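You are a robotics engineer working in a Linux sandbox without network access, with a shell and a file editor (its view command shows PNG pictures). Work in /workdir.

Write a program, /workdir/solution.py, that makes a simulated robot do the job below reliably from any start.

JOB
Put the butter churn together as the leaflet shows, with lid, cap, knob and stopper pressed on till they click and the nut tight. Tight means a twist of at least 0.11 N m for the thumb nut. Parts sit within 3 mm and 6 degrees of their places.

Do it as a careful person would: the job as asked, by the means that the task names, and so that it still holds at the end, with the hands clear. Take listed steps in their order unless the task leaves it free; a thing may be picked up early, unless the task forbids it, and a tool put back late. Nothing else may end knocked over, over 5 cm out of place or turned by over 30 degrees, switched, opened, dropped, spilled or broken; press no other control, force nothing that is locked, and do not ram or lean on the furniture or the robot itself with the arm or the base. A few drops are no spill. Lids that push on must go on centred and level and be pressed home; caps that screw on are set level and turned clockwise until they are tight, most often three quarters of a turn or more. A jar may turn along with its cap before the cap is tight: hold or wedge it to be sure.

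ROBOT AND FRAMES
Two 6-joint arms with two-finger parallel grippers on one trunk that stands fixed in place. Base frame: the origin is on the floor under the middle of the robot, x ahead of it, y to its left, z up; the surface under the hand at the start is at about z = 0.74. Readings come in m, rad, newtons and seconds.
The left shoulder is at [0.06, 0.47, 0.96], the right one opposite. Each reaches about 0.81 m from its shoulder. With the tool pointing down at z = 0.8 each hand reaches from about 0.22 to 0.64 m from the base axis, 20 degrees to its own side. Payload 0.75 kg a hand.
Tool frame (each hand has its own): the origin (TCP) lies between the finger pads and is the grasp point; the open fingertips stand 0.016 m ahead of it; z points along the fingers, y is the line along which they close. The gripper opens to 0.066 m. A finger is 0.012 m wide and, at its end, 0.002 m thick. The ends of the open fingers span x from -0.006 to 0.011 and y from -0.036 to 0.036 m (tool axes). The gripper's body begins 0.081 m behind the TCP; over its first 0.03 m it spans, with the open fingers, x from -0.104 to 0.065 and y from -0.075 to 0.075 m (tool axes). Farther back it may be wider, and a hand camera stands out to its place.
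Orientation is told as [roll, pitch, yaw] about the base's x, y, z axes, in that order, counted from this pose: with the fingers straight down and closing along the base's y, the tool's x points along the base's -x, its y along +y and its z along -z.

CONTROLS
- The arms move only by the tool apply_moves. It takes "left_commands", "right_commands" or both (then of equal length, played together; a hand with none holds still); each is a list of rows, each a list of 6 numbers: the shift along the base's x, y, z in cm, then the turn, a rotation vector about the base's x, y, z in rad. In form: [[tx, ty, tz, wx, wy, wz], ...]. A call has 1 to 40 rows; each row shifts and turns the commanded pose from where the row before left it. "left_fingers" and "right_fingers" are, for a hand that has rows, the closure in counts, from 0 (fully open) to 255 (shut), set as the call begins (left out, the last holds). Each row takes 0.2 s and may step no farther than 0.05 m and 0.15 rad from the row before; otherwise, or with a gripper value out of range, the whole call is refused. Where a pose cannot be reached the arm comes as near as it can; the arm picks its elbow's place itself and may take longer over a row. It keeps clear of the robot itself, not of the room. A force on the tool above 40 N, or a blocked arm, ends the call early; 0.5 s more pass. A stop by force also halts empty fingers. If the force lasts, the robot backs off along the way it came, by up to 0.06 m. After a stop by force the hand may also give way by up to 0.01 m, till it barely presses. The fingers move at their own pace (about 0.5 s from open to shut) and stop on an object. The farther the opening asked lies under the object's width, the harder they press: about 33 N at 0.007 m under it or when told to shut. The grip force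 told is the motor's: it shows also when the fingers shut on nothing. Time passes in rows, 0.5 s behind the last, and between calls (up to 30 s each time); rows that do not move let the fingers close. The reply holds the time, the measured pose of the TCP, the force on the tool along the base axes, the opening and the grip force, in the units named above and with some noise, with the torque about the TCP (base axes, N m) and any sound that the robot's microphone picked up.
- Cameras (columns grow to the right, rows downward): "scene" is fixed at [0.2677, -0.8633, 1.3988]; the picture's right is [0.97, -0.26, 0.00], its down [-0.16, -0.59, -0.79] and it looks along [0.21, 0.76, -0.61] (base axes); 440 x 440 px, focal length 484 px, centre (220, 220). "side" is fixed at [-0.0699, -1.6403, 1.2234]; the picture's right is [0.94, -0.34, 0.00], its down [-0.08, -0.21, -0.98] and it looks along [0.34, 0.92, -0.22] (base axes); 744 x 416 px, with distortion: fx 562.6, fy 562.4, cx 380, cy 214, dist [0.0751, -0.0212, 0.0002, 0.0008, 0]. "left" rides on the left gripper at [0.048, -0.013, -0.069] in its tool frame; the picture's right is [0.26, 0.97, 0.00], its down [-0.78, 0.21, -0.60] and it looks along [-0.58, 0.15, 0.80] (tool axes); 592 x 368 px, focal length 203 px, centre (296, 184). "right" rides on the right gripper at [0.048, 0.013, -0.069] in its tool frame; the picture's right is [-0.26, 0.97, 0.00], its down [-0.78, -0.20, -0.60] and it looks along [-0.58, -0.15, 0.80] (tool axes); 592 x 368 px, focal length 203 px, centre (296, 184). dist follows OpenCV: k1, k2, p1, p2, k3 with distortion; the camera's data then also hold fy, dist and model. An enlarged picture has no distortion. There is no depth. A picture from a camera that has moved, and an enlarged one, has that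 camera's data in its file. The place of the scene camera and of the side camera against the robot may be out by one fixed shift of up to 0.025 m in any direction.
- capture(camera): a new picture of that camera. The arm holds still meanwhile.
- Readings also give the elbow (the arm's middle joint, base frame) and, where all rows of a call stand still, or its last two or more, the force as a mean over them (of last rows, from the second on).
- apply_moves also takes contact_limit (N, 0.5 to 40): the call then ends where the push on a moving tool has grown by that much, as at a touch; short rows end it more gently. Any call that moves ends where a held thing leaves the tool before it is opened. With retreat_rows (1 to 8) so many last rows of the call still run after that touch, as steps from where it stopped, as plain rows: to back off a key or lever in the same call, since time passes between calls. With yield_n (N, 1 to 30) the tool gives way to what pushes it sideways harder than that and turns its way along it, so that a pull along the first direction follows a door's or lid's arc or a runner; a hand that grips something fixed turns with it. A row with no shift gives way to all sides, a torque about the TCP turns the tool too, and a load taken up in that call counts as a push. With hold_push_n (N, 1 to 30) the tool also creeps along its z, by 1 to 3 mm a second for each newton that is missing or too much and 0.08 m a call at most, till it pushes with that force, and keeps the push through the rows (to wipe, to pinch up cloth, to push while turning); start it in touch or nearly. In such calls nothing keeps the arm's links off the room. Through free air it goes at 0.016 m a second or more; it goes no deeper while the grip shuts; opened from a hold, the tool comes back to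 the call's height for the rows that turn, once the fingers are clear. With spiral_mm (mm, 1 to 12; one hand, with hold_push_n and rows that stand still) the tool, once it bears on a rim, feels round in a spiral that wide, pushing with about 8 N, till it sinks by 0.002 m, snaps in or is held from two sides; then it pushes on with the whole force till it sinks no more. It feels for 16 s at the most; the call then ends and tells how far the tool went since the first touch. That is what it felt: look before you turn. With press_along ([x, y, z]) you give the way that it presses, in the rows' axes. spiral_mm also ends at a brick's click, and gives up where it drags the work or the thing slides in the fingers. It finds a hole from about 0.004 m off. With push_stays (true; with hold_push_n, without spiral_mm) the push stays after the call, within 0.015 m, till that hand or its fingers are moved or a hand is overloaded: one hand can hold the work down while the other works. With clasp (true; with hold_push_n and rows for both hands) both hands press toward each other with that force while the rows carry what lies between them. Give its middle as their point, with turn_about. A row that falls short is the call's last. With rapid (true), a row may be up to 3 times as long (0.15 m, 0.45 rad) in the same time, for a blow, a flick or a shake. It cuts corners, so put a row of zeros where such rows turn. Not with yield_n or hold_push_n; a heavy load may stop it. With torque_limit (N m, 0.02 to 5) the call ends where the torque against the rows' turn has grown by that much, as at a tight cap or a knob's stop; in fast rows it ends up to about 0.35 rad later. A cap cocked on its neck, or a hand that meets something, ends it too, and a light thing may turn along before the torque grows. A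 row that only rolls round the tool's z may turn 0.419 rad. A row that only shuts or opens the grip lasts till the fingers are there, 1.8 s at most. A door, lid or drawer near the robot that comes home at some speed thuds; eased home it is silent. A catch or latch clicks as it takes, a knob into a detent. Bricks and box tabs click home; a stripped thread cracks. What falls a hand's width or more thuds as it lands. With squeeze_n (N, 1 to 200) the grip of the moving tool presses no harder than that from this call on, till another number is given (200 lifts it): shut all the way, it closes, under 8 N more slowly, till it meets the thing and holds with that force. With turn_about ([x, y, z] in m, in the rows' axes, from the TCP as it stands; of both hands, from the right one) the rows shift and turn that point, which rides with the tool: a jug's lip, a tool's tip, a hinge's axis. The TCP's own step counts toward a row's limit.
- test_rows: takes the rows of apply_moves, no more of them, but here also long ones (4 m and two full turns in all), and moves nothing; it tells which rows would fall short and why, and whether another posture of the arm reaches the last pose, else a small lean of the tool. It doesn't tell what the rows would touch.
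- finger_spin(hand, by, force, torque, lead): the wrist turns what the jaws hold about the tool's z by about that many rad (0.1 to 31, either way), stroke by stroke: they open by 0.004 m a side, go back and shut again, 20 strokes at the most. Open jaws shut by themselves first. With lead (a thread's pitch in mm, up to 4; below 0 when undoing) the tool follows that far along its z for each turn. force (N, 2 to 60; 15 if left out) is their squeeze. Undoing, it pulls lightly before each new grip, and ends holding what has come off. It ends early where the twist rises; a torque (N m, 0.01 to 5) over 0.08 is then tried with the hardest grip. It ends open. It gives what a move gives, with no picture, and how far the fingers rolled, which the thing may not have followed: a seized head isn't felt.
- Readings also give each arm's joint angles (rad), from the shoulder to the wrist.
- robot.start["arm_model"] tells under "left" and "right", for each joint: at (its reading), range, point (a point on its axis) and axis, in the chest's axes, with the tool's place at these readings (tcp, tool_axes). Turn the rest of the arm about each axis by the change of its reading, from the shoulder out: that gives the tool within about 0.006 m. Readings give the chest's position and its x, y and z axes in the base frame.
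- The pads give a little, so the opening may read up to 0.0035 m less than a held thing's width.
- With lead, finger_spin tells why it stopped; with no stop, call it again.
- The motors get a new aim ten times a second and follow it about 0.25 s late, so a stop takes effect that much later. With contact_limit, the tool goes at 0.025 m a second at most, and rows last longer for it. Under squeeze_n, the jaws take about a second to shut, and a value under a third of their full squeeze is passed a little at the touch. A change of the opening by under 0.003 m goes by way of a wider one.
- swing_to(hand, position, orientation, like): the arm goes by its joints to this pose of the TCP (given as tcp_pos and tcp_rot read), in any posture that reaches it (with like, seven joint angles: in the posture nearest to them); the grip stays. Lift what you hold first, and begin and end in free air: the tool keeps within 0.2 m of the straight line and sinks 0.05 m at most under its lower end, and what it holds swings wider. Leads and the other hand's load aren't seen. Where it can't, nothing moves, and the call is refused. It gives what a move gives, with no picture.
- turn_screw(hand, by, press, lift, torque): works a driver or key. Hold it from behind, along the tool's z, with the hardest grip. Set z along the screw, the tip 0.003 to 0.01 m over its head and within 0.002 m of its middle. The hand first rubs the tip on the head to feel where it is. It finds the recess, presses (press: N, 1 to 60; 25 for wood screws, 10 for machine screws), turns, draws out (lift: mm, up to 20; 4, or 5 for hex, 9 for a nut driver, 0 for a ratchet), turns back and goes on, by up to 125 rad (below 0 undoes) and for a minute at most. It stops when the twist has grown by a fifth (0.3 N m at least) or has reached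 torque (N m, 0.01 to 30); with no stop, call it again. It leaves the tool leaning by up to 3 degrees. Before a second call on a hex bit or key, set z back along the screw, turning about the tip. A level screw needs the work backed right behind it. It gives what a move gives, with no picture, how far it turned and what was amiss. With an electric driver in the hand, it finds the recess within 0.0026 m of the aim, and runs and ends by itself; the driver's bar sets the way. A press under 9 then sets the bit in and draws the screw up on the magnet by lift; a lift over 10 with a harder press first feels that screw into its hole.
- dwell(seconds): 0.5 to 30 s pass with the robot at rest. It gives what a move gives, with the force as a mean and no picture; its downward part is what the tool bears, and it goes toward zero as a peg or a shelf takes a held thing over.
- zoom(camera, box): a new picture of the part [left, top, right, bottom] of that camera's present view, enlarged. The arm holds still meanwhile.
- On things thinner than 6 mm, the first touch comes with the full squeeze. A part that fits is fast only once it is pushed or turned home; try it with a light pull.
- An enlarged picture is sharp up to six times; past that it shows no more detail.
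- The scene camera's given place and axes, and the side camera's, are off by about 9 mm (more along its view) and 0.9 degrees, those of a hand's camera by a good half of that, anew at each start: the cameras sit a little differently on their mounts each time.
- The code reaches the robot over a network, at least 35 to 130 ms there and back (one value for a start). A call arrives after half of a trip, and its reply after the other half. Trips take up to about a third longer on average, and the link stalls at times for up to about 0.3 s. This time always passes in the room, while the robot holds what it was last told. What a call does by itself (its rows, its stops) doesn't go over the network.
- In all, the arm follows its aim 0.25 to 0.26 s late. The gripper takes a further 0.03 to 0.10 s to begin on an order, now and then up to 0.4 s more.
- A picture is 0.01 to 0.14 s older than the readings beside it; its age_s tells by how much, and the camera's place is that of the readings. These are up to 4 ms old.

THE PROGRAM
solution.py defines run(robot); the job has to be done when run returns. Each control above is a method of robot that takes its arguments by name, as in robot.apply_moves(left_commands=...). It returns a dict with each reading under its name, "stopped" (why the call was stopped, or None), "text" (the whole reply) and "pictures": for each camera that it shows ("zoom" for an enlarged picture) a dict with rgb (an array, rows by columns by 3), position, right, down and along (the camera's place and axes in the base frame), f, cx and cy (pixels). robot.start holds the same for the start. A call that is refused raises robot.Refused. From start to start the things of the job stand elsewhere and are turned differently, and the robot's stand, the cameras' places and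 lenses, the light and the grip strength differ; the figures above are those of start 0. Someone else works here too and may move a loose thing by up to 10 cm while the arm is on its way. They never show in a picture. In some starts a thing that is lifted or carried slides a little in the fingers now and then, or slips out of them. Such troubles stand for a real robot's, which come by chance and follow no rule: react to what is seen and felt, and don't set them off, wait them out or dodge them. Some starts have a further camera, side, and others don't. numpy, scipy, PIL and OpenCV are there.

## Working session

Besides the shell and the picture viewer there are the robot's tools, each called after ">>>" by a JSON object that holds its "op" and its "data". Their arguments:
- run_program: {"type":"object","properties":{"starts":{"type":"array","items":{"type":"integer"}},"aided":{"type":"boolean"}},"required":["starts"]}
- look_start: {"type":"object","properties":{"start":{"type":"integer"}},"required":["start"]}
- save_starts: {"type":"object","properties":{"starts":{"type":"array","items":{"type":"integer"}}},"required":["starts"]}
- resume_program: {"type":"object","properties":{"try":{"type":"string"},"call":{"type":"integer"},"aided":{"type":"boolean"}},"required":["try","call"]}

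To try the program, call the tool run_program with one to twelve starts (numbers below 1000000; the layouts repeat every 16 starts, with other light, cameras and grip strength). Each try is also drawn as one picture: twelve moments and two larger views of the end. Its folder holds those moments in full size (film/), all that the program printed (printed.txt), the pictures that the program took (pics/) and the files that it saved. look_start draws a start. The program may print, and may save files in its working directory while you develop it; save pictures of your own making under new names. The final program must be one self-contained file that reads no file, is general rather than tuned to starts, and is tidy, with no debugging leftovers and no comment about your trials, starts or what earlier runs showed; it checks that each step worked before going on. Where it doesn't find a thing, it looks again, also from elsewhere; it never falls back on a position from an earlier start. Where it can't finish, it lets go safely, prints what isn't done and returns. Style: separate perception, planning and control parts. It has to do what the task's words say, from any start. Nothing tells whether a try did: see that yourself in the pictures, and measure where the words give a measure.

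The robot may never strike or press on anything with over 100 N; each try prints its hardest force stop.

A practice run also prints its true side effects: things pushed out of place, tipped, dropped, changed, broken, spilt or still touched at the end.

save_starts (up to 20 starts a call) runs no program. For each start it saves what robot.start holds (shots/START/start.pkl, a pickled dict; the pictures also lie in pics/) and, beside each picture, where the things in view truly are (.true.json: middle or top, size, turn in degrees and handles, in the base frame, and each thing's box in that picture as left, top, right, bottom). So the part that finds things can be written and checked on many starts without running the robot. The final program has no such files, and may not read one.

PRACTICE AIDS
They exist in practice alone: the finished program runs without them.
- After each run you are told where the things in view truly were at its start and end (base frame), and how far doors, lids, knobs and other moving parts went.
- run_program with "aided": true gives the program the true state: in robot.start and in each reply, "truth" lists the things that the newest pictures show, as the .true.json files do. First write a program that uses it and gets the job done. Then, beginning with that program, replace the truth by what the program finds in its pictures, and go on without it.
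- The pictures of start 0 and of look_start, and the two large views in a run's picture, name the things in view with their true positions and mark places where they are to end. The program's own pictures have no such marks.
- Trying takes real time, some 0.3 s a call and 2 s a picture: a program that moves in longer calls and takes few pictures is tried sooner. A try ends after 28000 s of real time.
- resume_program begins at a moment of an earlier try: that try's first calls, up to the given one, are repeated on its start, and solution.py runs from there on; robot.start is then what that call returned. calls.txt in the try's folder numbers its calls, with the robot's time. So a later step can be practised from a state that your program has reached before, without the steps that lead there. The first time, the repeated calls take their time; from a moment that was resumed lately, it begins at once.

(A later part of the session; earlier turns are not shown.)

```bash
cd /workdir && cat src/c3_eye.py src/d_plan.py
```

```text
def colour_share(shape, frame, view):
    """How well the picture's colours agree with the shape's materials."""
    spots, materials = shape.patches(carry(inverse(frame), view.eye))
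    spots = carry(frame, spots)
    seen = view.shows(spots)
    if not seen.any():
        return 0.5
    pixels = view.project(spots[seen]).astype(np.float32)[None]
    colours = cv2.remap(cv2.blur(view.rgb, (3, 3)), pixels, None, cv2.INTER_LINEAR)
    return float(material_maps(colours)[materials[seen], 0, np.arange(seen.sum())].mean())


def best_fit(shape, guesses, view, radius, freedom, depths=(0,), keep=4):
    """Searches a view round the guesses, nearer and farther too, and fits the likeliest."""
    size = float(np.ptp(shape.creases[:, :3], axis=0).max())
    grain = float(np.clip(size / 50, 0.4 * MM, 1.3 * MM))
    middle = shape.creases[:, :3].mean(axis=0)
    guesses = [shifted(guess, unit(carry(guess, middle) - view.eye) * depth) for guess in guesses for depth in depths]
    if size > 0.11 and radius > 0.007:
        guesses += [shifted(guesses[len(depths) // 2], way * share * radius) for share in (0.4, 0.8) for way in circle(8)]
    best = Fit(guesses[0])
    for _, guess in slide(shape, guesses, view, radius, grain)[:keep]:
        fit = fit_pose(shape, guess, [view], max(3.5 * grain, 2 * MM), freedom)
        fit.colour = colour_share(shape, fit.frame, view)
        if fit.merit > best.merit:
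            best = fit
    if size > 0.07 and freedom[1] > 0.03:
        best = rocked(shape, best, view, freedom)
    best.shown = best.count / max(len(shape.outline(carry(inverse(best.frame), view.eye))[0]), 1)
    return best


def rocked(shape, fit, view, freedom):
    """A tall or wide thing can fit at its foot and miss at its top: tries it leaning each way."""
    for lap in range(3):
        start = fit
        for way in circle(6) @ turn(Z * lap):
            other = fit_pose(shape, start.frame @ pose(rotation=turn(way * 2 * DEG)), [view], 3 * MM, freedom)
            if other.score > fit.score + 0.01 and other.count > 0.8 * fit.count:
                fit = other
        if fit is start:
            break
    fit.colour = colour_share(shape, fit.frame, view)
    return fit


def any_stance(part, fit, guess, measure):
    """Where a part does not fit upright, tries whether it leans on an edge or has fallen over."""
    if fit.merit >= SURE or part in (JAR, LID):
        return fit
    frame = fit.frame if fit.merit > 0.2 else guess
    point = carry(frame, Z * part.mark[0])
    stances = [leaning_poses(part, spun(heading(frame[:3, 0]), point - Z * part.mark[0]), (14, 28))]
    if part.lies:
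        stances.append(fallen_poses(part, np.r_[point[:2], part.mark[0] + part.lowest(frame)]))
    for other in map(measure, stances):
        if other.merit > fit.merit + 0.04:
            fit = other
    return fit


def discounted(part, fit, level=GROUND):
    """Marks down a fit that is mostly hidden, or far off the level on which the part must rest."""
    fit.score *= ramp(fit.shown, 0.2, 0.65) * ramp(abs(part.lowest(fit.frame) - level), 0.045, 0.025)
    return fit


def settled(part, fit, level=GROUND):
    fit.frame = shifted(fit.frame, Z * (level - part.lowest(fit.frame)))
    return fit


def search(part, surveys, known, mistaken, level=GROUND):
    """The best fit of a part in the surveys, away from the known parts and from places that have proved wrong."""
    known = {other: frame for other, frame in known.items() if other is not part}
    radius = 0.012 + 0.1 * part.size

    def measure(view, poses):
        view = copy.copy(view)
        view.screens = view.screens + [(other.shape, frame) for other, frame in known.items()
                                       if norm((frame[:3, 3] - poses[0][:3, 3])[:2]) < other.size + part.size]
        fit = best_fit(part.shape, poses, view, radius, (20 * MM, 0.2, 0.3))
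        return settled(part, discounted(part, fit, level), level)

    def is_free(view, point):
        hidden = (other.shape.hides(carry(inverse(frame), [point - Z * 0.01]), carry(inverse(frame), view.eye))[0]
                  for other, frame in known.items() if other is not JAR)
        return point[0] < FARTHEST and not any(hidden) and all(norm((point - wrong)[:2]) > 0.03 for wrong in mistaken)

    spots = sorted(((strength, survey.view, point) for survey in surveys for strength, point in survey.patches(part)
                    if is_free(survey.view, point)), key=lambda spot: -spot[0])
    tried = []
    for strength, view, point in spots[:12]:
        poses = standing_poses(part, point)
        fit = measure(view, poses)
        if fit.merit >= SURE:
            return fit
        tried.append((strength + fit.merit, view, poses[0], fit))
    best = Fit(pose())
    for _, view, guess, fit in sorted(tried, key=lambda entry: -entry[0])[:5]:
        best = max(best, any_stance(part, fit, guess, partial(measure, view)), key=lambda fit: fit.merit)
        if best.merit >= SURE:
            break
    return best


class HandCamera:
    """The camera on one hand. It measures its own place from the fingers, and the errors of the joints' readings
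    from things known to stand upright, so that it can tell where the fingers truly point."""

    ERROR_RANGE, ERROR_DRIFT = np.array([[0, 1, 1, 3, 3, 3], [0, 0.2, 0.2, 0.3, 0.2, 0.1]]) * DEG

    def __init__(self, robot, arm):
        self.robot, self.arm = robot, arm
        self.blank = View(robot.start["pictures"][arm.hand])
        self.given = inverse(arm.tool) @ self.blank.camera
        self.mount = self.given.copy()
        self.errors, self.covariance = np.zeros(6), np.diag(self.ERROR_RANGE ** 2)

    def joint_axes(self, tool):
        return self.arm.body.chain(self.arm.body.posture(tool))[0]

    def twist(self, tool):
        """The turn from the tool's pose as it is read to the true one."""
        return turn(self.errors @ self.joint_axes(tool))

    def as_read(self, hand):
        tool = hand
        for _ in range(2):
            tool = pose(hand[:3, 3], self.twist(tool).T @ hand[:3, :3])
        return tool

    @property
    def hand(self):
        tool = self.arm.tool
        return pose(tool[:3, 3], self.twist(tool) @ tool[:3, :3])

    def view(self, points=None, margin=0.0, screens=()):
        """A new picture, enlarged to the given points and a margin round them."""
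        self.blank.camera = self.hand @ self.mount
        picture = take_picture(self.robot, self.arm.hand, self.blank, points, margin)
        self.arm.notice(camera_pose(picture) @ inverse(self.given))
        hand = self.hand
        view = View(picture, hand @ self.mount, [(jaws(self.arm.width), hand), *screens])
        view.hand = hand
        return view

    def locate(self, shape, guesses, radius, freedom=(10 * MM, 0.08, 0.2), depths=(0,), screens=(), keep=4):
        """Finds a shape within a radius of the guesses, and looks closer where that pays."""
        corners = shape.creases[::5, :3]
        view = self.view(np.vstack([carry(guess, corners) for guess in guesses]), radius, screens)
        fit = best_fit(shape, guesses, view, radius, freedom, depths, keep)
        if fit.merit > 0.15 and radius > 0.25 * np.ptp(corners, axis=0).max():
            view = self.view(carry(fit.frame, corners), 3 * MM, screens)
            fit = best_fit(shape, [fit.frame], view, 3 * MM, freedom, (-2 * MM, 0, 2 * MM), 2)
        fit.hand = view.hand
        SHOW(view, shape, fit)  #dev
        return fit

    def track(self, shape, frame, screens=(), freedom=(3 * MM, 0.004, 0.003)):
        """Follows a shape whose turn is known and whose place is nearly so, even where little of it shows."""
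        view = self.view(carry(frame, shape.creases[::5, :3]), 7 * MM, screens)
        fit = max((fit_pose(shape, frame, [view], search * MM, freedom) for search in (1.5, 4)), key=lambda f: f.score)
        if fit.score < 0.65:
            slid = best_fit(shape, [frame], view, 9 * MM, freedom, (-4 * MM, 0, 4 * MM))
            fit = slid if slid.score > fit.score + 0.03 and slid.count > 0.6 * fit.count else fit
        fit.colour, fit.hand = colour_share(shape, fit.frame, view), view.hand
        SHOW(view, shape, fit)  #dev
        return fit

    def takes_in(self, points, hand):
        """Whether all the points would be in the picture with the hand in a pose."""
        self.blank.camera, self.blank.screens = hand @ self.mount, []
        return self.blank.shows(points, 10).all()

    def foresee(self, shape, frame, hand, screens=(), point=(0, 0, 0)):
        """How uncertain a point of a shape would be if it were measured with the hand in a pose."""
        self.blank.camera, self.blank.screens = hand @ self.mount, [(jaws(self.arm.width), hand), *screens]
        points, _, normals = self.blank.edges(shape, frame)
        _, rates = edge_misses(self.blank, frame, points, normals, 0.0)
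        prior = np.diag(1 / np.repeat((20 * MM, 0.03, 0.1), (3, 2, 1)) ** 2)
        return Fit(frame, spread_of_pose=np.linalg.inv(rates.T @ rates + prior)).doubt(point)

    def level(self, fit, noise):
        """A Kalman step on the joints' errors, from a thing that stands upright; moves the fit to match."""
        rates, before = self.joint_axes(self.arm.tool)[:, :2].T, self.twist(self.arm.tool)
        covariance = self.covariance + np.diag(self.ERROR_DRIFT ** 2)
        gain = covariance @ rates.T @ np.linalg.inv(rates @ covariance @ rates.T + np.eye(2) * noise ** 2)
        self.errors = self.errors + gain @ turn_vector(turn_onto(fit.frame[:3, 2], Z))[:2]
        self.covariance = covariance - gain @ rates @ covariance
        correction = self.twist(self.arm.tool) @ before.T
        fit.frame, fit.hand = (turned_about(frame, correction, fit.hand[:3, 3]) for frame in (fit.frame, fit.hand))

    def finger_views(self):
        """The fingers as they stand, wide and enlarged, in the tool's frame."""
        tips = carry(self.hand, [FINGERTIP + Y * side * self.arm.width / 2 for side in (-1, 1)])
        views = [self.view(), self.view(tips, 0.018)]
        for view in views:
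            view.camera, view.screens = self.given, []
        return [(jaws(self.arm.width), view) for view in views]

    def calibrate(self, sights):
        shapes, views = map(list, zip(*sights))
        guesses = [pose(unit(FINGERTIP - self.given[:3, 3]) * depth) for depth in np.arange(-14, 15, 4) * MM]
        fit = max((fit_pose(shapes, guess, views, 3 * MM, (6 * MM, 0.01, 0.01), pose())
                   for _, guess in slide(shapes[0], guesses, views[0], 0.016, 0.5 * MM)[:3]), key=lambda f: f.score)
        self.mount = inverse(fit.frame) @ self.given
        log('calib', self.arm.hand, round(fit.score, 2), fit.frame[:3, 3] * 1e3, turn_vector(fit.frame[:3, :3]) / DEG)  #dev
        return fit.score > 0.55


def take_picture(robot, camera, wide, points=None, margin=0.0):
    """The camera's whole picture, or the part of it that holds the points."""
    if points is not None:
        points = np.asarray(points)
        pixels = wide.project(points)
        border = (margin * (1.0 + 0.5 * np.linalg.norm(pixels - wide.centre, axis=1) / wide.f)
                  * np.array([wide.scale(point) for point in points]))[:, None]
        low, high = (np.clip(corner, 0, wide.size) for corner in
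                     ((pixels - border).min(axis=0), (pixels + border).max(axis=0)))
        share = max(np.max((high - low) / wide.size), 1 / 6)
        if share < 0.85:
            half = wide.size * share / 2
            middle = np.clip((low + high) / 2, half, wide.size - half)
            box = [int(round(v)) for v in (*(middle - half), *(middle + half))]
            return robot.zoom(camera=camera, box=box)["pictures"]["zoom"]
    return robot.capture(camera=camera)["pictures"][camera]


# =============================================================================
# Planning
# =============================================================================

def lattice(low, high, step):
    """Points on the faces of a box given in mm."""
    axes = [np.linspace(a, b, 2 + int((b - a) / step)) for a, b in zip(low, high)]
    points = np.array(list(itertools.product(*axes)))
    return points[np.any((points == low) | (points == high), axis=1)] * MM


HAND_BODY = np.vstack([lattice((-22, -75, -111), (22, 75, -81), 24), lattice((38, -30, -105), (76, 30, -75), 24),
                       lattice((45, -30, -75), (64, 30, -56), 24), lattice((-104, -22, -140), (-20, 22, -95), 24),
                       lattice((-30, -35, -225), (30, 35, -111), 36)])


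def finger_points(opening):
    rings = np.array([finger_ring(z, opening, side) for side in (-1, 1)
                      for z in (16, 10, 3, -5, -14, -24, -36, -48, -62)])
    return np.vstack([rings, (rings + np.roll(rings, 1, axis=1)) / 2]).reshape(-1, 3) * MM


class Room:
    """Where the parts are believed to be, and how much space is left round them.

    The hands keep off the robot's stand and off all that lies behind the farthest part, where the leaflet leans.
    """

    STAND_FRONT, STAND_TOP, BACK_SLOPE = 0.17, 0.85, 0.45

    def __init__(self):
        self.places, self.last_seen, self.built, self.done = {}, {}, [], []
        self.back, self.boards = 0.6, np.zeros((0, 2))

    def update(self, part, frame):
        """Notes a part's place; the parts of the churn move together."""
        if part in self.built:
            change = frame @ inverse(self.places[part])
            for other in self.built:
                self.places[other] = change @ self.places[other]
        self.places[part] = frame
        self.back = max(self.back, carry(frame, part.hull)[:, 0].max() + 0.035)

    def lose(self, part, point):
        self.places.pop(part, None)
        self.built = [other for other in self.built if other is not part]
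        self.last_seen[part] = np.array(point)

    def note_boards(self, spots):
        self.boards = np.unique(np.round(np.vstack([self.boards, spots]), 2), axis=0)

    def neighbours(self, part, point, distance):
        return [other for other, frame in self.places.items()
                if other is not part and norm((frame[:3, 3] - point)[:2]) < distance + other.size / 2]

    def riders(self, part):
        return {other: np.array(place) * MM for other, place in RIDERS.get(part, {}).items() if other in self.done}

    def shape_of(self, part):
        """The part's shape with all that is fast on it, which helps to measure it."""
        return part.shape.joined([(other.shape, place) for other, place in self.riders(part).items()])

    def seat(self, part, spin=0.0):
        return self.places[SEATS[part][0]] @ seat_of(part, spin)

    def over_jar(self, point):
        return JAR in self.built and norm((point - self.places[JAR][:3, 3])[:2]) < 0.07

    def top_of_churn(self):
        return max(part.highest(self.places[part]) for part in self.built)

    def clearance(self, points, without=()):
        """The least distance from the points to anything but the table."""
        least = min(np.min(np.maximum(points[:, 0] - self.STAND_FRONT, points[:, 2] - self.STAND_TOP)),
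                    np.min(self.back + self.BACK_SLOPE * (points[:, 2] - TABLE) - points[:, 0]))
        for part, frame in self.places.items():
            local = (points - frame[:3, 3]) @ frame[:3, :3]
            local = local[np.abs(local - part.middle).max(axis=1) < part.size + 0.06]
            if len(local) and part not in without:
                least = min(least, part.distance(local))
        return float(least)

    def hand_clearance(self, hand, opening, without=(), floor=TABLE):
        """The space round the fingers, and that round the hand's body less what it needs beyond them."""
        body = carry(hand, HAND_BODY)
        return min(self.clearance(carry(hand, finger_points(opening)), without),
                   self.clearance(body) - 0.006, body[:, 2].min() - floor - 0.002)

    def in_the_way(self, points, shift):
        """The parts that the points would come close to if they were shifted."""
        swept = np.vstack([points + shift * share for share in np.linspace(0, 1, 2 + int(norm(shift) / 0.02))])
        return [part for part, frame in self.places.items() if part.distance(carry(inverse(frame), swept))
                < min(0.03 if part is PADDLE else 0.015, part.distance(carry(inverse(frame), points)) - 0.002)]

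    def board_cover(self, spot, shift, radius):
        """How many square centimetres of board a disc would run onto if it were shifted from a spot."""
        ahead = self.boards - spot
        along = np.clip(ahead @ shift / max(shift @ shift, 1e-9), 0, 1)
        return int(np.sum((np.linalg.norm(ahead - along[:, None] * shift, axis=1) < radius)
                          & (np.linalg.norm(ahead, axis=1) > radius)))

    def distance(self, part, spot):
        return np.linalg.norm(carry(self.places[part], part.hull)[:, :2] - spot, axis=1).min()

    def free_spot(self, spots, wanted):
        """The first of the spots on the table that has the wanted radius free, or else the roomiest."""
        return max(spots, key=lambda spot: min([wanted] + [self.distance(part, spot) for part in self.places]))


class Grip:
    """A way to take a part: the tool's pose in its frame, with the fingers leaning about the line they close on.

    The nut is held near the axis of the wrist, all else in the middle of the fingertips, and the paddle's shaft
    the deeper the more it crosses them. Unless a grip is ready, the part has to be set down and taken anew,
    which the paddle on its narrow foot would hardly stand.
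    """

    def __init__(self, part, hold, spin, lean, penalty):
        self.part, self.width, self.opening = part, hold.width, max(hold.width + 0.022, 0.036)
        self.ready = penalty < 0.6 and part.allows(lean, DEG)
        self.cost = penalty + 2 * abs(lean) + 0.5 * (lean != 0) + 10 * (part is PADDLE and not self.ready)
        rotation = turn(Z * spin) @ turn(Y * lean) @ TOOL_DOWN
        point = hold.point + Z * (24 if part is PADDLE else 4) * MM * abs(np.sin(lean))
        if part is JAR:
            point = turn(Z * spin) @ point
        tips = NUT_GRIP if part is NUT and lean == 0 else FINGERTIP - Z * 6 * MM * abs(np.sin(lean)) * (part is PADDLE)
        self.pose = pose(point - rotation @ tips, rotation)

    def fouls(self):
        """Whether the shut fingers would meet more of the part than the place where they hold it."""
        return self.part is not JAR and self.part.distance(carry(self.pose, finger_points(self.width + 0.002))) < 0


def all_grips(part, frame, outward):
    """The grips on a part; those on a round one start from the way it leans, or else from a way outward."""
    way = frame[:3, :3].T @ (Z if frame[2, 2] < np.cos(8 * DEG) else outward)
    for hold in part.holds:
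        for spin, penalty in hold.turns or [(heading(way) + angle, 0) for angle in np.arange(0, 360, 10) * DEG]:
            for lean in np.arange(-150, 151, 5) * DEG:
                if (frame[2, :3] @ (np.cos(spin), np.sin(spin), 0)) * np.sin(lean) + frame[2, 2] * np.cos(lean) > 0.5:
                    yield Grip(part, hold, spin, lean, penalty)


def standoff(part, frame, hand, space):
    """The pose straight above the hand's at which the fingertips leave that much space over the part."""
    return shifted(hand, Z * max(0.005, part.highest(frame) + space - carry(hand, FINGERTIP)[2]))


def meshing_turns(gear_turn, side):
    """Turns of the wheel on the lid at which its teeth mesh, with the crank over the lid, to one side of the filler."""
    pitch = 2 * np.pi / WHEEL_TEETH
    tooth = wrap(gear_turn + np.pi / GEAR_TEETH, 2 * np.pi / GEAR_TEETH)
    turns = pitch / 2 - tooth * GEAR_TEETH / WHEEL_TEETH + pitch * np.arange(WHEEL_TEETH)
    return [np.pi + angle for angle in turns if 38 * DEG < side * wrap(angle) < 66 * DEG]


def route(body, room, start, goal, points, partner, floor, margin=0.03):
    """Joint angles along a way between two tool poses, or None if there is no clear one.

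    The points that ride with the tool keep off the room, off the other hand's points and above the floor.
    """
    first, last = body.solve(start), body.solve(goal)
    partner = cKDTree(partner)

    def space(q):
        _, places, tool = body.chain(q)
        riding = carry(tool, points)
        forearm = places[2] + np.linspace(0, 1, 7)[:, None] * (places[3] - places[2])
        return min(room.clearance(riding), room.clearance(forearm) - 0.035,
                   partner.query(riding, distance_upper_bound=0.05)[0].min() - 0.01)

    def height(q):
        return carry(body.forward(q), points)[:, 2].min() - floor + margin

    def steps(a, b):
        ends = [body.forward(q) for q in (a, b)]
        distance, angle = gap(*ends)
        elbow_step = 0.04 if min(map(body.slack, ends)) < 0.045 else 0.1
        count = int(max(distance / 0.02, angle / 0.1, np.abs(a - b).max() / 0.1, abs(a[2] - b[2]) / elbow_step)) + 1
        return [a + (b - a) * k / count for k in range(1, count + 1)]

    def raised(tool, level, reach):
        place = body.shoulder + turn(Z * body.bearing(tool[:3, 3])) @ X * min(reach, body.reach(tool[:3, 3]))
        return body.solve(pose([*place[:2], max(level, tool[2, 3])], tool[:3, :3]), 0.02)

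    def length(way):
        return sum(gap(body.forward(a), body.forward(b))[0] + 0.02 for a, b in zip(way, way[1:]))

    def lack_at(q):
        """Near its ends a way may be as tight as they are."""
        at = body.forward(q)[:3, 3]
        return max(min(margin, *(left[k] - 0.003 + 0.3 * norm((at - end)[:2]) for end, left in ends)) - measure(q)
                   for k, measure in enumerate((space, height)))

    ends = [(body.forward(q)[:3, 3], (space(q), height(q))) for q in (first, last)]
    ways = [[first, last]]
    for level, reach in itertools.product(np.arange(0.80, 1.16, 0.04), (1.0, 0.56, 0.5, 0.42, 0.33, 0.25)):
        a, b = raised(start, level, reach), raised(goal, level, reach)
        ways += [[first, *vias, last] for vias in ([a], [b], [a, b]) if all(q is not None for q in vias)]
    best, best_lack = None, 0.6 * margin
    for way in sorted(ways, key=length):
        joints, lack = [q for a, b in zip(way, way[1:]) for q in steps(a, b)], 0.0
        for q in joints:
            lack = max(lack, lack_at(q))
            if lack >= best_lack:
                break
        if lack < best_lack:
            best, best_lack = joints, lack
        if lack <= 0:
            break
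    if best_lack > 0: log('route lacks', round(best_lack, 4))  #dev
    return best
```

```bash
cd /workdir && cat src/e_control.py src/dev.py
```

```text
# =============================================================================
# Control
# =============================================================================

class Setback(Exception):
    """A step has not worked."""


class Missing(Setback):
    """A part is not where it was."""

    def __init__(self, part):
        super().__init__(f"the {part.name} is not where it was")
        self.part = part


class InTheWay(Setback):
    """A part has to be put aside first."""

    def __init__(self, part):
        super().__init__(f"the {part.name} is in the way")
        self.part = part


# A picture in which nothing shows can also end a step by way of an empty array or a singular matrix.
MISHAPS = (Setback, ValueError, LookupError, cv2.error)


class Link:
    """The robot's controls. A refusal becomes a setback, and the clicks that are heard are counted."""

    def __init__(self, robot):
        self.robot, self.start, self.clicks = robot, robot.start, 0

    def __getattr__(self, control):
        def call(**arguments):
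            try:
                reply = getattr(self.robot, control)(**arguments)
            except self.robot.Refused as refusal:
                raise Setback(f"{control} was refused: {refusal}") from refusal
            self.clicks += any(sound in str(reply.get("heard")) for sound in ("snap", "click"))
            return reply

        return call


class Arm:
    """One arm with its soft, sticking joints.

    A joint comes to rest off its command by its sag under gravity and by a dead
    band on the side it came from. Paths are commanded that much ahead, and what
    still differs is trimmed away by the readings.
    """

    STIFFNESS = np.array([43.0, 265.0, 227.0, 10.4, 37.0, 10.4])

    def __init__(self, robot, hand):
        self.robot, self.hand = robot, hand
        self.body = Kinematics(robot.start, hand)
        self.burden = NO_BURDEN
        self.take(robot.start)
        self.start_afresh()

    def take(self, reply):
        key = self.hand + "_"
        self.q = self.body.joints_of(reply[key + "joint angles"])
        self.notice(pose(reply[key + "tcp_pos"],
                         Rotation.from_euler("xyz", reply[key + "tcp_rot"]).as_matrix() @ TOOL_DOWN))
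        self.width = reply[key + "grip_width"]
        self.twisting = -float(np.dot(reply[key + "moment"], self.tool[:3, 2]))
        self.force = np.array(reply.get(key + "mean force", reply[key + "contact_force"]))  #dev
        self.reply = reply

    def notice(self, tool):
        q = self.body.solve(tool)
        self.tool, self.q = tool, self.q if q is None else q

    def joints_for(self, tool):
        q = self.body.solve(tool)
        if q is None:
            raise Setback(f"the {self.hand} arm cannot reach that far")
        return q

    def start_afresh(self):
        """Takes the robot's command, which it does not tell, to be what holds the bare arm where it is."""
        self.way = np.zeros(6)
        self.shift, self.twist = np.zeros(3), np.eye(3)
        self.command = self.body.forward(self.q + self.sag_and_band(self.q, NO_BURDEN)[0])

    def sag_and_band(self, q, burden):
        load = self.body.torques(q, burden)
        return (-load * [0, 0.0038, 0.0017, 0.012, 0.009, 0],
                np.abs(load) * [0, 0.0017, 0.0017, 0, 0, 0] + [0.0019, 0.0085, 0, 0.0017, 0.0038, 0.002])

    def command_for(self, q, push=None):
        sag, band = self.sag_and_band(q, self.burden)
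        ahead = q + sag + self.way * band
        if push is not None:
            ahead += self.body.jacobian(q).T @ push / self.STIFFNESS
        ahead[2] = max(ahead[2], self.body.crook + 0.05)
        command = self.body.forward(ahead)
        return pose(command[:3, 3] + self.shift, self.twist @ command[:3, :3])

    def play(self, commands, opening=None, **options):
        """Sends commanded poses as rows, splitting too long a step; tells whether a torque limit ended them."""
        rows = []
        for command in commands:
            shift = command[:3, 3] - self.command[:3, 3]
            twist = turn_vector(command[:3, :3] @ self.command[:3, :3].T)
            count = int(max(norm(shift) / 0.048, norm(twist) / 0.145)) + 1
            rows += [[float(v) for v in np.r_[shift * 100, twist] / count]] * count
            self.command = command
        if opening is not None:
            options[self.hand + "_fingers"] = int(np.clip(round(255 * (1 - opening / FULL_OPENING)), 0, 255))
        for first in range(0, len(rows), 40):
            self.take(self.robot.apply_moves(**{self.hand + "_commands": rows[first:first + 40]}, **options))
            if self.reply["stopped"]:
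                self.start_afresh()
                if "torque" not in self.reply["stopped"]:
                    raise Setback(self.reply["stopped"])
                return True
        return False

    def follow(self, joints, **options):
        commands, last = [], self.q
        for q in joints:
            moving = np.abs(q - last) > 0.0007
            self.way = np.where(moving, np.sign(q - last), self.way)
            last = np.where(moving, q, last)
            commands.append(self.command_for(q))
        return self.play(commands, **options)

    def line(self, start, goal, pace):
        distance, angle = gap(start, goal)
        count = int(max(distance / pace, angle / min(0.12, 8 * pace))) + 1
        shares = np.arange(1, count + 1) / count
        shares = np.r_[0.3 / count, shares[:-1], 1 - 0.4 / count, 1 - 0.12 / count, 1]
        return [self.joints_for(between(start, goal, share)) for share in shares]

    def move(self, *goals, pace=0.03, **options):
        joints, start = [], self.tool
        for goal in goals:
            joints += self.line(start, goal, pace)
            start = goal
        return self.follow(joints, **options)

    def learn(self, goal, gain):
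        self.shift += gain * (goal[:3, 3] - self.tool[:3, 3])
        self.twist = turn(gain * turn_vector(goal[:3, :3] @ self.tool[:3, :3].T)) @ self.twist

    def rebase(self):
        """Takes the present command to be the right one for where the arm is."""
        model = self.command_for(self.q)
        self.shift += self.command[:3, 3] - model[:3, 3]
        self.twist = self.command[:3, :3] @ model[:3, :3].T @ self.twist

    def ease_in(self, goal, onward=-Z, run_up=0.008):
        """Backs off and runs onto the goal, so that no joint has to break loose on the last millimetres."""
        q, behind = self.joints_for(goal), self.joints_for(shifted(goal, -onward * run_up))
        way = np.where(q - behind < -0.002, -1.0, 1.0)
        behind = q - way * np.maximum(np.abs(q - behind), [0.004, 0.012, 0.01, 0.006, 0.008, 0.008])
        self.way = -way
        back = self.command_for(behind)
        self.way = way
        end = self.command_for(q)
        self.play([back] * 2 + [between(back, end, share) for share in (0.35, 0.6, 0.8, 0.93, 1, 1)])
        self.learn(goal, 0.55)

    def relax(self):
        """Commands the place where the arm is, which takes the load off what it leans on."""
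        self.way = np.zeros(6)
        end = self.command_for(self.q)
        self.play([between(self.command, end, share) for share in (0.3, 0.6, 0.85, 1)])

    def press(self, force, rows=6, hold=2):
        """Bears down from where the arm is; each joint is commanded ahead by its share of the load."""
        q, push = self.q.copy(), np.r_[0, 0, -force, 0, 0, 0]
        rates = np.linalg.solve(self.body.jacobian(q), np.r_[-Z, 0, 0, 0])
        self.way = np.where(np.abs(rates) > 0.3, np.sign(rates), 0)
        end = self.command_for(q, push)
        return self.play([between(self.command, end, k / rows) for k in range(1, rows + 1)] + [end] * hold)

    def roll(self, angle, step=0.14, sink=0.0, **options):
        """Turns the wrist alone; sink is how far the tool goes along its fingers meanwhile."""
        count = int(abs(angle) / step) + 1
        self.way[5] = np.sign(angle)
        places = [self.q + np.eye(6)[5] * angle * k / count for k in range(count + 1)]
        models = [self.command_for(q) for q in places]
        shift = self.command[:3, 3] - models[0][:3, 3]
        twist = self.command[:3, :3] @ models[0][:3, :3].T
        return self.play([pose(model[:3, 3] + shift + self.tool[:3, 2] * sink * k / count, twist @ model[:3, :3])
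                          for k, model in enumerate(models)][1:], **options)

    def grip(self, opening, rows=4, **options):
        return self.play([self.command] * rows, opening, **options)


import pickle, time, os, io, traceback
np.set_printoptions(suppress=True, linewidth=200, precision=2)
LOG=open('log.txt','w') if os.path.exists('.link') else None
DEV={'n':0,'robot':None,'truth':{},'t':0,'calls':0}
def log(*a): print(f"[{DEV['calls']} {DEV['t']:.0f}s]",*a,file=LOG,flush=True)
class Spy:
    def __init__(s,r): s.r=r; s.start=r.start; s.Refused=r.Refused; DEV['robot']=s; s.note(r.start)
    def note(s,x):
        for t in x.get('truth',[]):
            if 'yaw' in t and 'board' not in t['name']: DEV['truth'][t['name'].split()[-1]]=t
        DEV['t']=x.get('time',DEV['t'])
        return x
    def __getattr__(s,k):
        f=getattr(s.r,k)
        def g(**kw):
            x=s.note(f(**kw)); DEV['calls']+=1
            if x.get('stopped') or x.get('heard'): log('  >',k,x.get('stopped'),'HEARD',x.get('heard'))
            return x
        return g
def TR(*names):
    for n in names:
        t=DEV['truth'].get(n)
        if t: log('   truth',n,t['centre'],t.get('yaw'),'tilt',t.get('tilt'),t.get('foot_top_z'))
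def TD(part,frame):
    t=DEV['truth'].get(part.name)
    if not t: return ''
    c=carry(frame,part.middle+(X*.0153 if part is WHEEL else 0))
    return f"err{((c-t['centre'])*1e3).round().astype(int)} T{t.get('tilt')}"
def SHOW(view,shape,fit):
    DEV['n']+=1
    if not LOG: return
    im=(255*(view.rgb/255.)**.8).astype(np.uint8)
    _,px,n=view.edges(shape,fit.frame)
    for p,m in zip(px,n):
        t=np.array([m[1],-m[0]])*1.2
        cv2.line(im,tuple(((p-t)*16).round().astype(int)),tuple(((p+t)*16).round().astype(int)),(255,0,255),1,cv2.LINE_AA,4)
    cv2.putText(im,f"{DEV['n']} c{DEV['calls']} s{fit.score:.2f} c{fit.colour:.2f} n{fit.count}",(4,im.shape[0]-6),0,.6,(255,255,0),2)
    cv2.imwrite(f"v{DEV['n']:03d}.jpg",im[...,::-1],[1,80])
    if DEV.get('keep'): pickle.dump((view.rgb,view.f,view.centre,view.camera,view.screens and [(s.__dict__,f) for s,f in view.screens],shape.__dict__,fit.frame,fit.score),open(f"v{DEV['n']:03d}.pkl",'wb'))
def SURVEY(view,patch,hand):
    if not LOG or not view: return
    cv2.imwrite(f"s{DEV['calls']:03d}.jpg",view.rgb[...,::-1],[1,85])
    pickle.dump(dict(rgb=view.rgb,f=view.f,centre=view.centre,camera=view.camera,hand=view.hand,width=hand.arm.width,patch=patch,truth=DEV['truth']),open(f"s{DEV['calls']:03d}.pkl",'wb'))
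def fmt(T): return f"{(T[:3,3]*1e3).round(1)} tilt {angle_between(T[:3,2],Z)/DEG:.1f} yaw {heading(T[:3,0])/DEG:.1f}"
BYNAME={p.name:p for p in PARTS}
class Pick(pickle.Pickler):
    def persistent_id(s,o): return o.name if isinstance(o,Part) else None
class Unpick(pickle.Unpickler):
    def persistent_load(s,n): return BYNAME[n]
def checkpoint(name,job):
    st={'room':job.room.__dict__,'dev':{k:DEV[k] for k in('truth','calls','n')},'start':dict(DEV['robot'].start),'clicks':job.link.clicks,
        'job':{k:v for k,v in job.__dict__.items() if k not in('link','room','hands','scout','worker') and not callable(v)},'worker':job.hands.index(job.worker),
        'H':[dict(arm={a:b for a,b in h.arm.__dict__.items() if a not in('robot','body')},mount=h.camera.mount,errors=h.camera.errors,cov=h.camera.covariance,part=h.part,held=h.held,grip=None) for h in job.hands]}
    Pick(open(f'ck_{name}.pkl','wb')).dump(st); log('CHECKPOINT',name,'call',DEV['calls'],f'cpu {time.process_time():.0f}')
def DEVJOB(job,robot):
    if RESUME:
        st=Unpick(open(RESUME,'rb')).load(); robot.start=st['start']; DEV.update(st['dev']); job=Job(robot)
        job.room.__dict__.update(st['room']); job.__dict__.update(st['job']); job.link.clicks=st['clicks']; job.worker=job.hands[st['worker']]
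        for h,d in zip(job.hands,st['H']):
            h.arm.__dict__.update(d['arm']); h.camera.mount=d['mount']; h.camera.errors=d.get('errors',np.zeros(6)); h.camera.covariance=d.get('cov',h.camera.covariance); h.part=d['part']; h.held=d['held']
        job.prepare=lambda:None
    if UNTIL=='survey': job.work=lambda:job.attempt(job.prepare); job.withdraw=lambda:None
    if UNTIL in BYNAME:
        global checkpoint; ck=checkpoint
        def checkpoint(name,job):
            ck(name,job)
            if name==UNTIL: raise Setback('until '+name)
    if UNTIL=='views':
        job.scout.find=lambda parts:[job.scout.survey(p,0.0) for p in Scout.PATCHES+Scout.FRONT]; job.work=lambda:job.attempt(job.prepare); job.withdraw=lambda:None
    return job
def FINAL(job): log('END',[p.name for p in job.room.done],f'cpu {time.process_time():.0f}')
```

```bash
cd /workdir && cat src/f_hand.py
```

```text
class Hand:
    """An arm with its camera and what it holds: looking, picking up, lining up and setting down."""

    EYE_HEIGHT = 1.09

    def __init__(self, robot, name, room):
        self.name, self.room = name, room
        self.arm = Arm(robot, name)
        self.body = self.arm.body
        self.camera = HandCamera(robot, self.arm)
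        self.side = np.sign(self.body.shoulder[1])
        self.part, self.held, self.grip, self.origin, self.partner = None, None, None, None, None
        self.easy_lift = 10.6  # the torque (N m) up to which the shoulder lifts without strain

    @property
    def pose(self):
        return self.camera.hand

    @property
    def load(self):
        """The pose of the held part."""
        return self.pose @ self.held

    # ---- moving ----

    def joints(self, hand, slack=0.008):
        return self.body.solve(self.camera.as_read(hand), slack)

    def can_reach(self, *hands, slack=0.008):
        return all(self.joints(hand, slack) is not None for hand in hands)

    def move(self, *hands, pace=0.008):
        self.arm.move(*map(self.camera.as_read, hands), pace=pace)

    def ease_in(self, hand, onward=-Z):
        self.arm.ease_in(self.camera.as_read(hand), onward)

    def bulk(self, opening=0.0):
        points = [HAND_BODY, finger_points(max(self.arm.width, opening))[::2]]
        return np.vstack(points + ([carry(self.held, self.part.hull)] if self.part else []))

    def travel(self, hand, opening=None, alone=True):
        """Goes to a pose by a clear way, as a rule after sending the other hand to its rest.

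        The glass is carried low, all else above the small parts.
        """
        goal = self.camera.as_read(hand)
        self.arm.joints_for(goal)
        if alone:
            self.partner.park()
        joints = route(self.body, self.room, self.arm.tool, goal, self.bulk(opening or 0.0),
                       carry(self.partner.pose, self.partner.bulk()), BOARD + (0.02 if self.part is JAR else 0.055))
        if joints is None:
            raise Setback(f"the {self.name} hand has no clear way")
        if self.part is JAR:
            joints = [q for a, b in zip([self.arm.q] + joints, joints) for q in np.linspace(a, b, 3)[1:]]
        before = joints[-2] if len(joints) > 1 else self.arm.q
        ending = [before + share * (joints[-1] - before) for share in (0.6, 0.88, 1)]
        self.arm.follow([(2 * self.arm.q + joints[0]) / 3] + joints[:-1] + ending, opening=opening)
        self.arm.learn(goal, 0.25)

    def park(self):
        rest = pose((0.3, 0.47 * self.side, 1.04), tool_rotation(0))
        if gap(rest, self.pose)[0] > 0.03:
            self.travel(rest, None if self.part else FULL_OPENING, alone=False)

    def back_off(self, shift):
        """Goes straight by a shift, or as much of it as the arm allows."""
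        for share in (1.0, 0.6, 0.3):
            if self.can_reach(shifted(self.pose, shift * share), slack=0.002):
                return self.move(shifted(self.pose, shift * share))

    def lift(self, rise):
        """Goes straight up; over the churn, at least till what it holds is clear of that."""
        if self.part and self.room.over_jar(self.load[:3, 3]):
            rise = max(rise, self.room.top_of_churn() + 0.012 - self.part.lowest(self.load))
        if rise > 0:
            self.back_off(Z * rise)

    def steer(self, goal, tolerance, onward=-Z, tries=5):
        """Eases onto the pose that goal measures anew each time, till the fingertips are within tolerance (mm)."""
        for attempt in range(tries + 1):
            hand = goal()
            miss = np.abs(carry(inverse(hand) @ self.pose, FINGERTIP) - FINGERTIP) / MM / tolerance
            log('  miss', (carry(inverse(hand) @ self.pose, FINGERTIP) - FINGERTIP) / MM, round(gap(hand, self.pose)[1] / DEG, 1))  #dev
            if miss.max() < 1 + 0.15 * attempt and gap(hand, self.pose)[1] < (1.2 + 0.3 * attempt) * DEG:
                return
            if attempt < tries:
                self.ease_in(hand, onward)
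        if miss.max() > 2.5:
            raise Setback(f"the {self.name} hand does not come to its place")

    def best_of(self, hands, opening, lift=0.03, without=(), roll=0.0):
        """The number of the pose that suits the arm best, near a roll of the wrist, and leaves the hand room."""
        costs = []
        for hand in hands:
            q = self.joints(hand, 0.015)
            space = -1 if q is None else self.room.hand_clearance(hand, opening, without, TABLE + 0.005)
            costs.append(0.3 * abs(q[5] - roll) + abs(q[3]) + 0.5 * abs(q[4] - 1.4) + 200 * max(0.0, 0.008 - space)
                         if space > 0 and self.can_reach(shifted(hand, Z * lift)) else np.inf)
        if min(costs) == np.inf:
            raise Setback(f"the {self.name} hand has no room there")
        return int(np.argmin(costs))

    # ---- looking ----

    def calibrate(self):
        sights = []
        for opening in (0.016, 0.04, FULL_OPENING):
            self.arm.grip(opening)
            sights = self.camera.finger_views() + sights
        return self.camera.calibrate(sights)

    def look_at(self, point, roll=0.0):
        """Goes to where the camera sees a point from high up, above the fingers; tells whether there is such a place."""
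        for tilt in sorted(np.arange(-20, 56, 5) * DEG, key=abs):
            rotation = tool_rotation(self.body.bearing(point), tilt, roll)
            ray = rotation @ unit([-0.3, 0, 1])
            eye = point + ray * (self.EYE_HEIGHT - point[2]) / min(ray[2], -0.2)
            there = pose(eye - rotation @ self.camera.mount[:3, 3], rotation)
            if self.can_reach(there, slack=0.03) and there[0, 3] > 0.18:
                self.travel(there, None if self.part else FULL_OPENING)
                return True
        return False

    def screens(self, part, point, hand=None, distance=0.06):
        """What may hide a part at a point: the parts near it and the one in the hand."""
        screens = [(other.shape, self.room.places[other]) for other in self.room.neighbours(part, point, distance)
                   if other not in self.room.riders(part)]
        if self.part and self.part is not part:
            screens.append((self.part.shape, (self.pose if hand is None else hand) @ self.held))
        return screens

    def doubt_from(self, hand, part, point):
        """How uncertain a point of a part would be, measured with the hand in a pose."""
        frame = self.room.places[part]
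        if not self.can_reach(hand, slack=0.02):
            return np.inf
        return self.camera.foresee(self.room.shape_of(part), frame, hand, self.screens(part, frame[:3, 3], hand), point)

    def viewpoint(self, hand, *sights):
        """A pose beside or above the given one from which the sights, each a part and a point of it, show well."""
        shifts = [way * offset + Z * rise for offset in (0.0, 0.03, 0.06, 0.1) for rise in (0.0, 0.04)
                  for way in circle(10 if offset else 1)]
        shifts = [shift for shift in shifts
                  if not shift.any() or self.room.clearance(carry(shifted(hand, shift), self.bulk())) > 0.012]
        return shifted(hand, min(shifts, key=lambda shift: 0.004 * norm(shift) + sum(
            self.doubt_from(shifted(hand, shift), part, point) for part, point in sights)))

    def measure(self, part, guesses, radius, depth=3 * MM, freedom=(10 * MM, 0.08, 0.2)):
        """Fits a part that is within the radius of one of the guesses."""
        depths = np.linspace(-depth, depth, 1 + 2 * int(np.ceil(depth / (6 * MM))))
        fit = self.camera.locate(self.room.shape_of(part), guesses, radius, freedom, depths,
                                 self.screens(part, guesses[0][:3, 3]))
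        if not part.period:
            fit.frame[:3, :3] = turn_onto(guesses[0][:3, 2], fit.frame[:3, 2]) @ guesses[0][:3, :3]
        return fit

    def identify(self, part, frame, radius):
        """Fits a loose part within the radius of a frame, however it stands or lies."""
        def measure(poses, radius=0.02, depth=0.0):
            return discounted(part, self.measure(part, poses, radius, depth, (20 * MM, 0.2, 0.3)), part.lowest(frame))

        fit = measure(spun_poses(part, frame), radius, 12 * MM)
        if part.period:
            centre, radius = (fit.frame, 0.006) if fit.merit > FOUND else (frame, radius)
            fit = max(fit, measure(spun_poses(part, centre, np.pi), radius), key=lambda fit: fit.merit)
        return any_stance(part, fit, frame, measure)

    def accept(self, part, fit, least=FOUND):
        """Takes a fit for the part's place, and an upright part as a plumb line."""
        log('sight', part.name, f'{fit.score:.2f} {fit.colour:.2f} n{fit.count}', fmt(fit.frame), f'v{DEV["n"]}')  #dev
        if fit.merit < least:
            raise Missing(part)
        tilt = angle_between(fit.frame[:3, 2], Z)
        if tilt < 7 * DEG and fit.score > 0.5 or 3 * DEG < tilt < 15 * DEG and part in self.room.built:
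            self.camera.level(fit, (0.15 if part.size > 0.05 else 0.6) * DEG)
            log('  lean', self.name, self.camera.errors / DEG, self.arm.q)  #dev
        self.room.update(part, fit.frame)
        return fit.frame

    def sight(self, part, radius):
        """Measures a part that is within the radius of where the room has it."""
        frame, roughly = self.room.places[part], radius > 0.01
        return self.accept(part, self.measure(part, spun_poses(part, frame) if roughly else [frame], radius,
                                              12 * MM if roughly else 3 * MM))

    def seek(self, part):
        """Measures a part from a new posture of the arm, in which the hand may point several degrees amiss."""
        try:
            self.sight(part, 0.02)
        except Missing:
            self.sight(part, 0.06)

    def track(self, part):
        """Follows a part that has hardly moved, even where little of it shows."""
        frame = self.room.places[part]
        fit = self.camera.track(self.room.shape_of(part), frame, self.screens(part, frame[:3, 3]))
        log('track', part.name, f'{fit.score:.2f} {fit.colour:.2f} n{fit.count}', fmt(fit.frame), f'v{DEV["n"]}')  #dev
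        if fit.score < 0.4 or fit.count < 25:
            raise Setback(f"the {part.name} has shifted")
        self.room.update(part, fit.frame)
        return fit.frame

    # ---- picking up ----

    def grips(self, part, frame):
        """The ways in which the arm can take a part, as (cost, grip), cheapest first."""
        found = []
        for grip in all_grips(part, frame, frame[:3, 3] - self.body.shoulder):
            hand = frame @ grip.pose
            q = self.joints(hand) if self.body.slack(hand) > 0 else None
            if q is not None:
                found.append((grip.cost + 0.5 * angle_between(hand[:3, 2], -Z) + 0.12 * abs(q[5]) + 0.3 * abs(q[3])
                              + 3 * abs(hand[2, 1]) + 35 * max(0.0, 0.045 - self.body.slack(hand)), grip))
        return sorted(found, key=lambda option: option[0])

    def best_grip(self, part, ground=None):
        """The cheapest grip with room for the hand, and its cost. With the ground given, board edges count too."""
        frame, best = self.room.places[part], (np.inf, None)
        floor, without = part.lowest(frame), [part] + [JAR] * bool(self.room.over_jar(frame[:3, 3]) and part is PADDLE)
        for cost, grip in self.grips(part, frame):
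            if cost > best[0]:
                break
            hand = frame @ grip.pose
            way_in = [hand, standoff(part, frame, hand, 0.0), standoff(part, frame, hand, 0.02)]
            if not self.can_reach(*way_in) or grip.fouls():
                continue
            space = min(self.room.hand_clearance(place, grip.opening, without, floor) for place in way_in)
            tips = carry(hand, [FINGERTIP + (x, side * (grip.width + share * (grip.opening - grip.width)) / 2, 0)
                                for x in (-0.006, 0.006) for side in (-1, 1) for share in (0.4, 0.8, 1.3)])
            over = tips[:, 2].min() - floor
            cost += 60 * max(0.0, 0.016 - space) + 300 * max(0.0, 0.001 - over)
            if ground and over < BOARD - TABLE + 0.002:
                round_it = carry(frame, part.middle) + circle(16) * (part.size / 2 + 0.004)
                cost += 6 * ground.share("green", tips) * (ground.share("green", round_it) < 0.6)
            if space > 0.003 and cost < best[0]:
                best = (cost, grip)
        return best

    def look_over(self, part):
        """Goes above a part and measures it, its neighbours and the ground round it; gives the best grip."""
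        places, frame, grip = self.room.places, self.room.places[part], self.best_grip(part)[1]
        aboves = [standoff(part, frame, frame @ grip.pose, space) for space in (0.06, 0.04, 0.02)] if grip else []
        above = next((hand for hand in aboves if self.can_reach(hand, slack=0.015)
                      and self.camera.takes_in(carry(frame, part.corners), hand)), None)
        if above is not None:
            self.travel(above, FULL_OPENING)
        elif not self.look_at(carry(frame, part.middle)):
            raise Setback(f"the {part.name} is out of reach")
        self.accept(part, self.identify(part, frame, 0.04))
        for other in self.room.neighbours(part, places[part][:3, 3], 0.11):
            if other not in self.room.built:
                fit = self.measure(other, spun_poses(other, places[other]), 0.035, 6 * MM)
                if fit.merit > SURE:
                    self.room.update(other, fit.frame)
        foot = np.r_[places[part][:2, 3], part.lowest(places[part]) + 0.004]
        view = self.camera.view([foot], 0.05, [(part.shape, places[part])])
        return self.best_grip(part, Survey(view, foot, 0.06))[1]

    def way_in(self, grip):
        """The shift over the table that brings the heavy jar to where the shoulder can lift it."""
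        room = copy.copy(self.room)
        room.places = dict(room.places)
        frame = room.places.pop(JAR)
        hand, burden = frame @ grip.pose, (JAR_WEIGHT, carry(inverse(grip.pose), JAR.middle))
        points = np.vstack([carry(frame, JAR.hull), carry(hand, HAND_BODY)])
        options = []
        for shift in [np.zeros(3), *(way * length for length in np.arange(0.02, 0.25, 0.02) for way in circle(24))]:
            q = self.joints(shifted(hand, shift), 0.06 if shift.any() else 0.045)
            strain = np.inf if q is None else self.body.torques(q, burden)[1] - self.easy_lift
            if strain < 0.6 and room.STAND_FRONT + 0.08 - frame[0, 3] < shift[0] < 0.02:
                options.append((norm(shift) + 0.05 * shift.any() + 0.3 * max(0.0, strain) + 0.01 * room.board_cover(
                    frame[:2, 3], shift[:2], JAR.bulk[0, 2] + 0.012), shift))
        best = (np.inf, None, [])
        for cost, shift in sorted(options, key=lambda option: option[0]):
            if cost < best[0]:
                parts = room.in_the_way(points, shift)
                best = min(best, (cost + 0.3 * len(parts) + 0.5 * (PADDLE in parts), shift, parts), key=lambda b: b[0])
        log('way in', best[0], best[1], [p.name for p in best[2]])  #dev
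        if best[2]:
            raise InTheWay(best[2][0])
        if best[1] is None:
            raise Setback("the jar is too far away to be lifted")
        return best[1]

    def draw_in(self, shift):
        """Slides the held jar over the table, bearing a part of its weight."""
        self.arm.burden = (0.3 * JAR_WEIGHT, carry(self.held, JAR.middle))
        try:
            if shift.any():
                self.move(shifted(self.pose, shift), pace=0.005)
        finally:
            self.origin, self.arm.burden = self.load, (JAR_WEIGHT, self.arm.burden[1])

    def pick(self, part):
        places, grip = self.room.places, self.look_over(part)
        if grip is None:
            raise Setback(f"the {self.name} hand cannot take the {part.name}")
        way_in = self.way_in(grip) if part is JAR else None

        def near():
            return standoff(part, places[part], places[part] @ grip.pose, 0.01)

        self.travel(near(), grip.opening)
        self.sight(part, 0.012)
        self.move(near(), shifted(places[part] @ grip.pose, Z * 0.002))
        self.steer(lambda: self.sight(part, 0.005) @ grip.pose, np.array([1.0, 1.5, 1.3]) * (3 if part is JAR else 1))
        self.origin = places.pop(part)
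        self.part, self.held, self.grip = part, inverse(self.pose) @ self.origin, grip
        self.arm.grip(grip.width + 0.008, 2)
        self.arm.grip(0.0, 5)
        log('  gripped', self.arm.width, self.arm.reply[self.name + '_grip_force'], fmt(self.held), self.arm.q)  #dev
        if part is JAR:
            self.draw_in(way_in)
        self.lift(0.025)
        self.check_load()

    # ---- holding ----

    def holds(self):
        return self.part is not None and self.arm.width > 0.35 * self.grip.width

    def lean(self):
        """The angle of the fingers to the held part's axis, about the line they close on."""
        return float(np.arctan2(self.held[0, 2], -self.held[2, 2]))

    def holds_straight(self, excess):
        """Whether the part can be fitted as it sits in the fingers; the nut has to turn on the spot."""
        return self.part.allows(self.lean(), excess) and (self.part is not NUT or norm(self.held[:2, 3]) < 2.9 * MM)

    def slips(self):
        """Lists of poses that the part may have slipped into: swung between the fingers, or sunk and spun."""
        load, hand = self.load, self.pose
        yield [turned_about(load, turn(hand[:3, 1] * angle * DEG), carry(hand, FINGERTIP))
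               for angle in (0, -8, 8, -16, 16, -26, 26, -38, 38)]
        yield [frame for drop in (0.0, 0.015, 0.03)
               for frame in spun_poses(self.part, shifted(load, -Z * drop), 45 * DEG)]

    def check_load(self):
        """Measures how the part sits in the fingers; gives how far its foot has moved in them."""
        part, before = self.part, self.held
        if not self.holds():
            raise Setback(f"the {part.name} is not in the hand")
        fit = self.measure(part, [self.load], 0.006, freedom=(5 * MM, 0.1, 0.1))
        for guesses in self.slips():
            if fit.merit < 0.45:
                fit = max(fit, self.measure(part, guesses, 0.015, 10 * MM), key=lambda f: f.merit)
        log('  load', f'{fit.score:.2f} {fit.colour:.2f}', fmt(inverse(fit.hand) @ fit.frame), self.arm.width, f'v{DEV["n"]}')  #dev
        if fit.merit < 0.25:
            raise Setback(f"the {part.name} cannot be made out in the hand")
        self.held = inverse(fit.hand) @ fit.frame
        return gap(before, self.held)[0]

    # ---- setting down ----

    def hand_for(self, frame):
        """The hand's pose that puts the held part in a frame; a round part keeps its present turn."""
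        if not self.part.period:
            frame = pose(frame[:3, 3], turn_onto(self.load[:3, 2], frame[:3, 2]) @ self.load[:3, :3])
        return frame @ inverse(self.held)

    def placing(self, frames, lift=0.03, without=()):
        """Of the frames the part may be put in, the one that suits the arm best as it stands."""
        return frames[self.best_of([frame @ inverse(self.held) for frame in frames], self.grip.width + 0.012,
                                   lift, without, self.arm.q[5])]

    def line_up(self, aim, tolerance=0.8):
        """Brings the held part to the frame that aim measures, and makes sure that it has not slid meanwhile."""
        for _ in range(3):
            self.steer(lambda: self.hand_for(aim()), np.array([tolerance, tolerance, 2.0]))
            if self.check_load() < tolerance * MM:
                break
        self.arm.rebase()

    def lower(self, frame, step=0.008):
        """Takes the held part straight down to a frame; gives the height at which something holds it up."""
        while True:
            height = self.load[2, 3] - frame[2, 3]
            down = min(height + 0.002, step)
            self.move(self.hand_for(shifted(frame, Z * (height - down))), pace=0.002)
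            left = self.load[2, 3] - frame[2, 3]
            log('  lower', round(down * 1e3, 1), (self.load[:3, 3] - frame[:3, 3]) * 1e3, self.arm.force)  #dev
            if left < 0.0003 or height - left < 0.25 * down:
                return left

    def press_home(self, clicks, forces):
        """Bears down, and harder and harder till more than so many clicks have been heard."""
        for force in forces:
            self.arm.press(force)
            log('  press', force, self.arm.force, self.pose[:3, 3] * 1e3)  #dev
            if self.arm.robot.clicks > clicks:
                break
        self.arm.relax()

    def let_go(self, space=0.02):
        part, frame = self.part, self.load
        self.arm.burden = NO_BURDEN
        self.arm.relax()
        self.room.places[part], self.part = self.load, None
        self.arm.grip(self.grip.width + 0.010)
        self.back_off(standoff(part, frame, self.pose, space)[:3, 3] - self.pose[:3, 3])

    def resting_pose(self, spot):
        """How the held part can rest on a spot of the table: upright, or tipped a little where the hand needs that,
        or else as it lay, if possible with its top toward the arm."""
        part, axis, stance = self.part, self.held[1, :3] * -np.sign(self.lean()), self.origin[:3, :3]
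        toward = self.body.bearing(np.r_[spot, 0]) + np.pi - heading(stance[:, 2])
        choices = [(turn(axis * tip * DEG), ALL_ROUND) for tip in (0, 6, 12, 18) if part is not PADDLE]
        choices += [(stance, toward + np.arange(-30, 31, 10) * DEG), (stance, ALL_ROUND)]
        for rotation, turns in choices:
            frame = pose(-rotation @ part.middle * (1, 1, 0) - Z * part.lowest(pose(rotation=rotation)), rotation)
            with contextlib.suppress(Setback):
                return self.placing([spun(angle, (*spot, TABLE)) @ frame for angle in turns])
        raise Setback(f"the {part.name} cannot be set down")

    def set_down(self, spot):
        frame = self.resting_pose(spot)
        self.travel(shifted(frame, Z * 0.025) @ inverse(self.held))
        self.check_load()
        self.arm.rebase()
        self.move(self.hand_for(shifted(frame, Z * 0.008)), pace=0.004)
        self.lower(shifted(frame, -Z * 0.016), 0.005)
        self.let_go()

    def put_jar_back(self):
        """Gives up a lift that the shoulder has not managed; the next one will start from nearer."""
        self.easy_lift -= 0.5
        self.move(self.hand_for(shifted(self.origin, Z * max(0.0, self.load[2, 3] - self.origin[2, 3]))), pace=0.004)
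        self.lower(shifted(self.origin, -Z * 0.016), 0.005)
        self.let_go()

    def regain(self):
        """After a setback: notes what has been lost, lets go of anything fixed and draws back."""
        if self.part and not self.holds():
            self.room.lose(self.part, self.load[:3, 3])
            self.part, self.arm.burden = None, NO_BURDEN
        self.arm.relax()
        if self.part is JAR and self.body.torques(self.arm.q, self.arm.burden)[1] > self.easy_lift - 0.3:
            self.put_jar_back()
        if self.part is None and self.arm.width < 0.036:
            self.arm.grip(self.arm.width + 0.012)
        self.lift(0.05 * (self.pose[2, 3] < 1.0 and self.part is not JAR))
```

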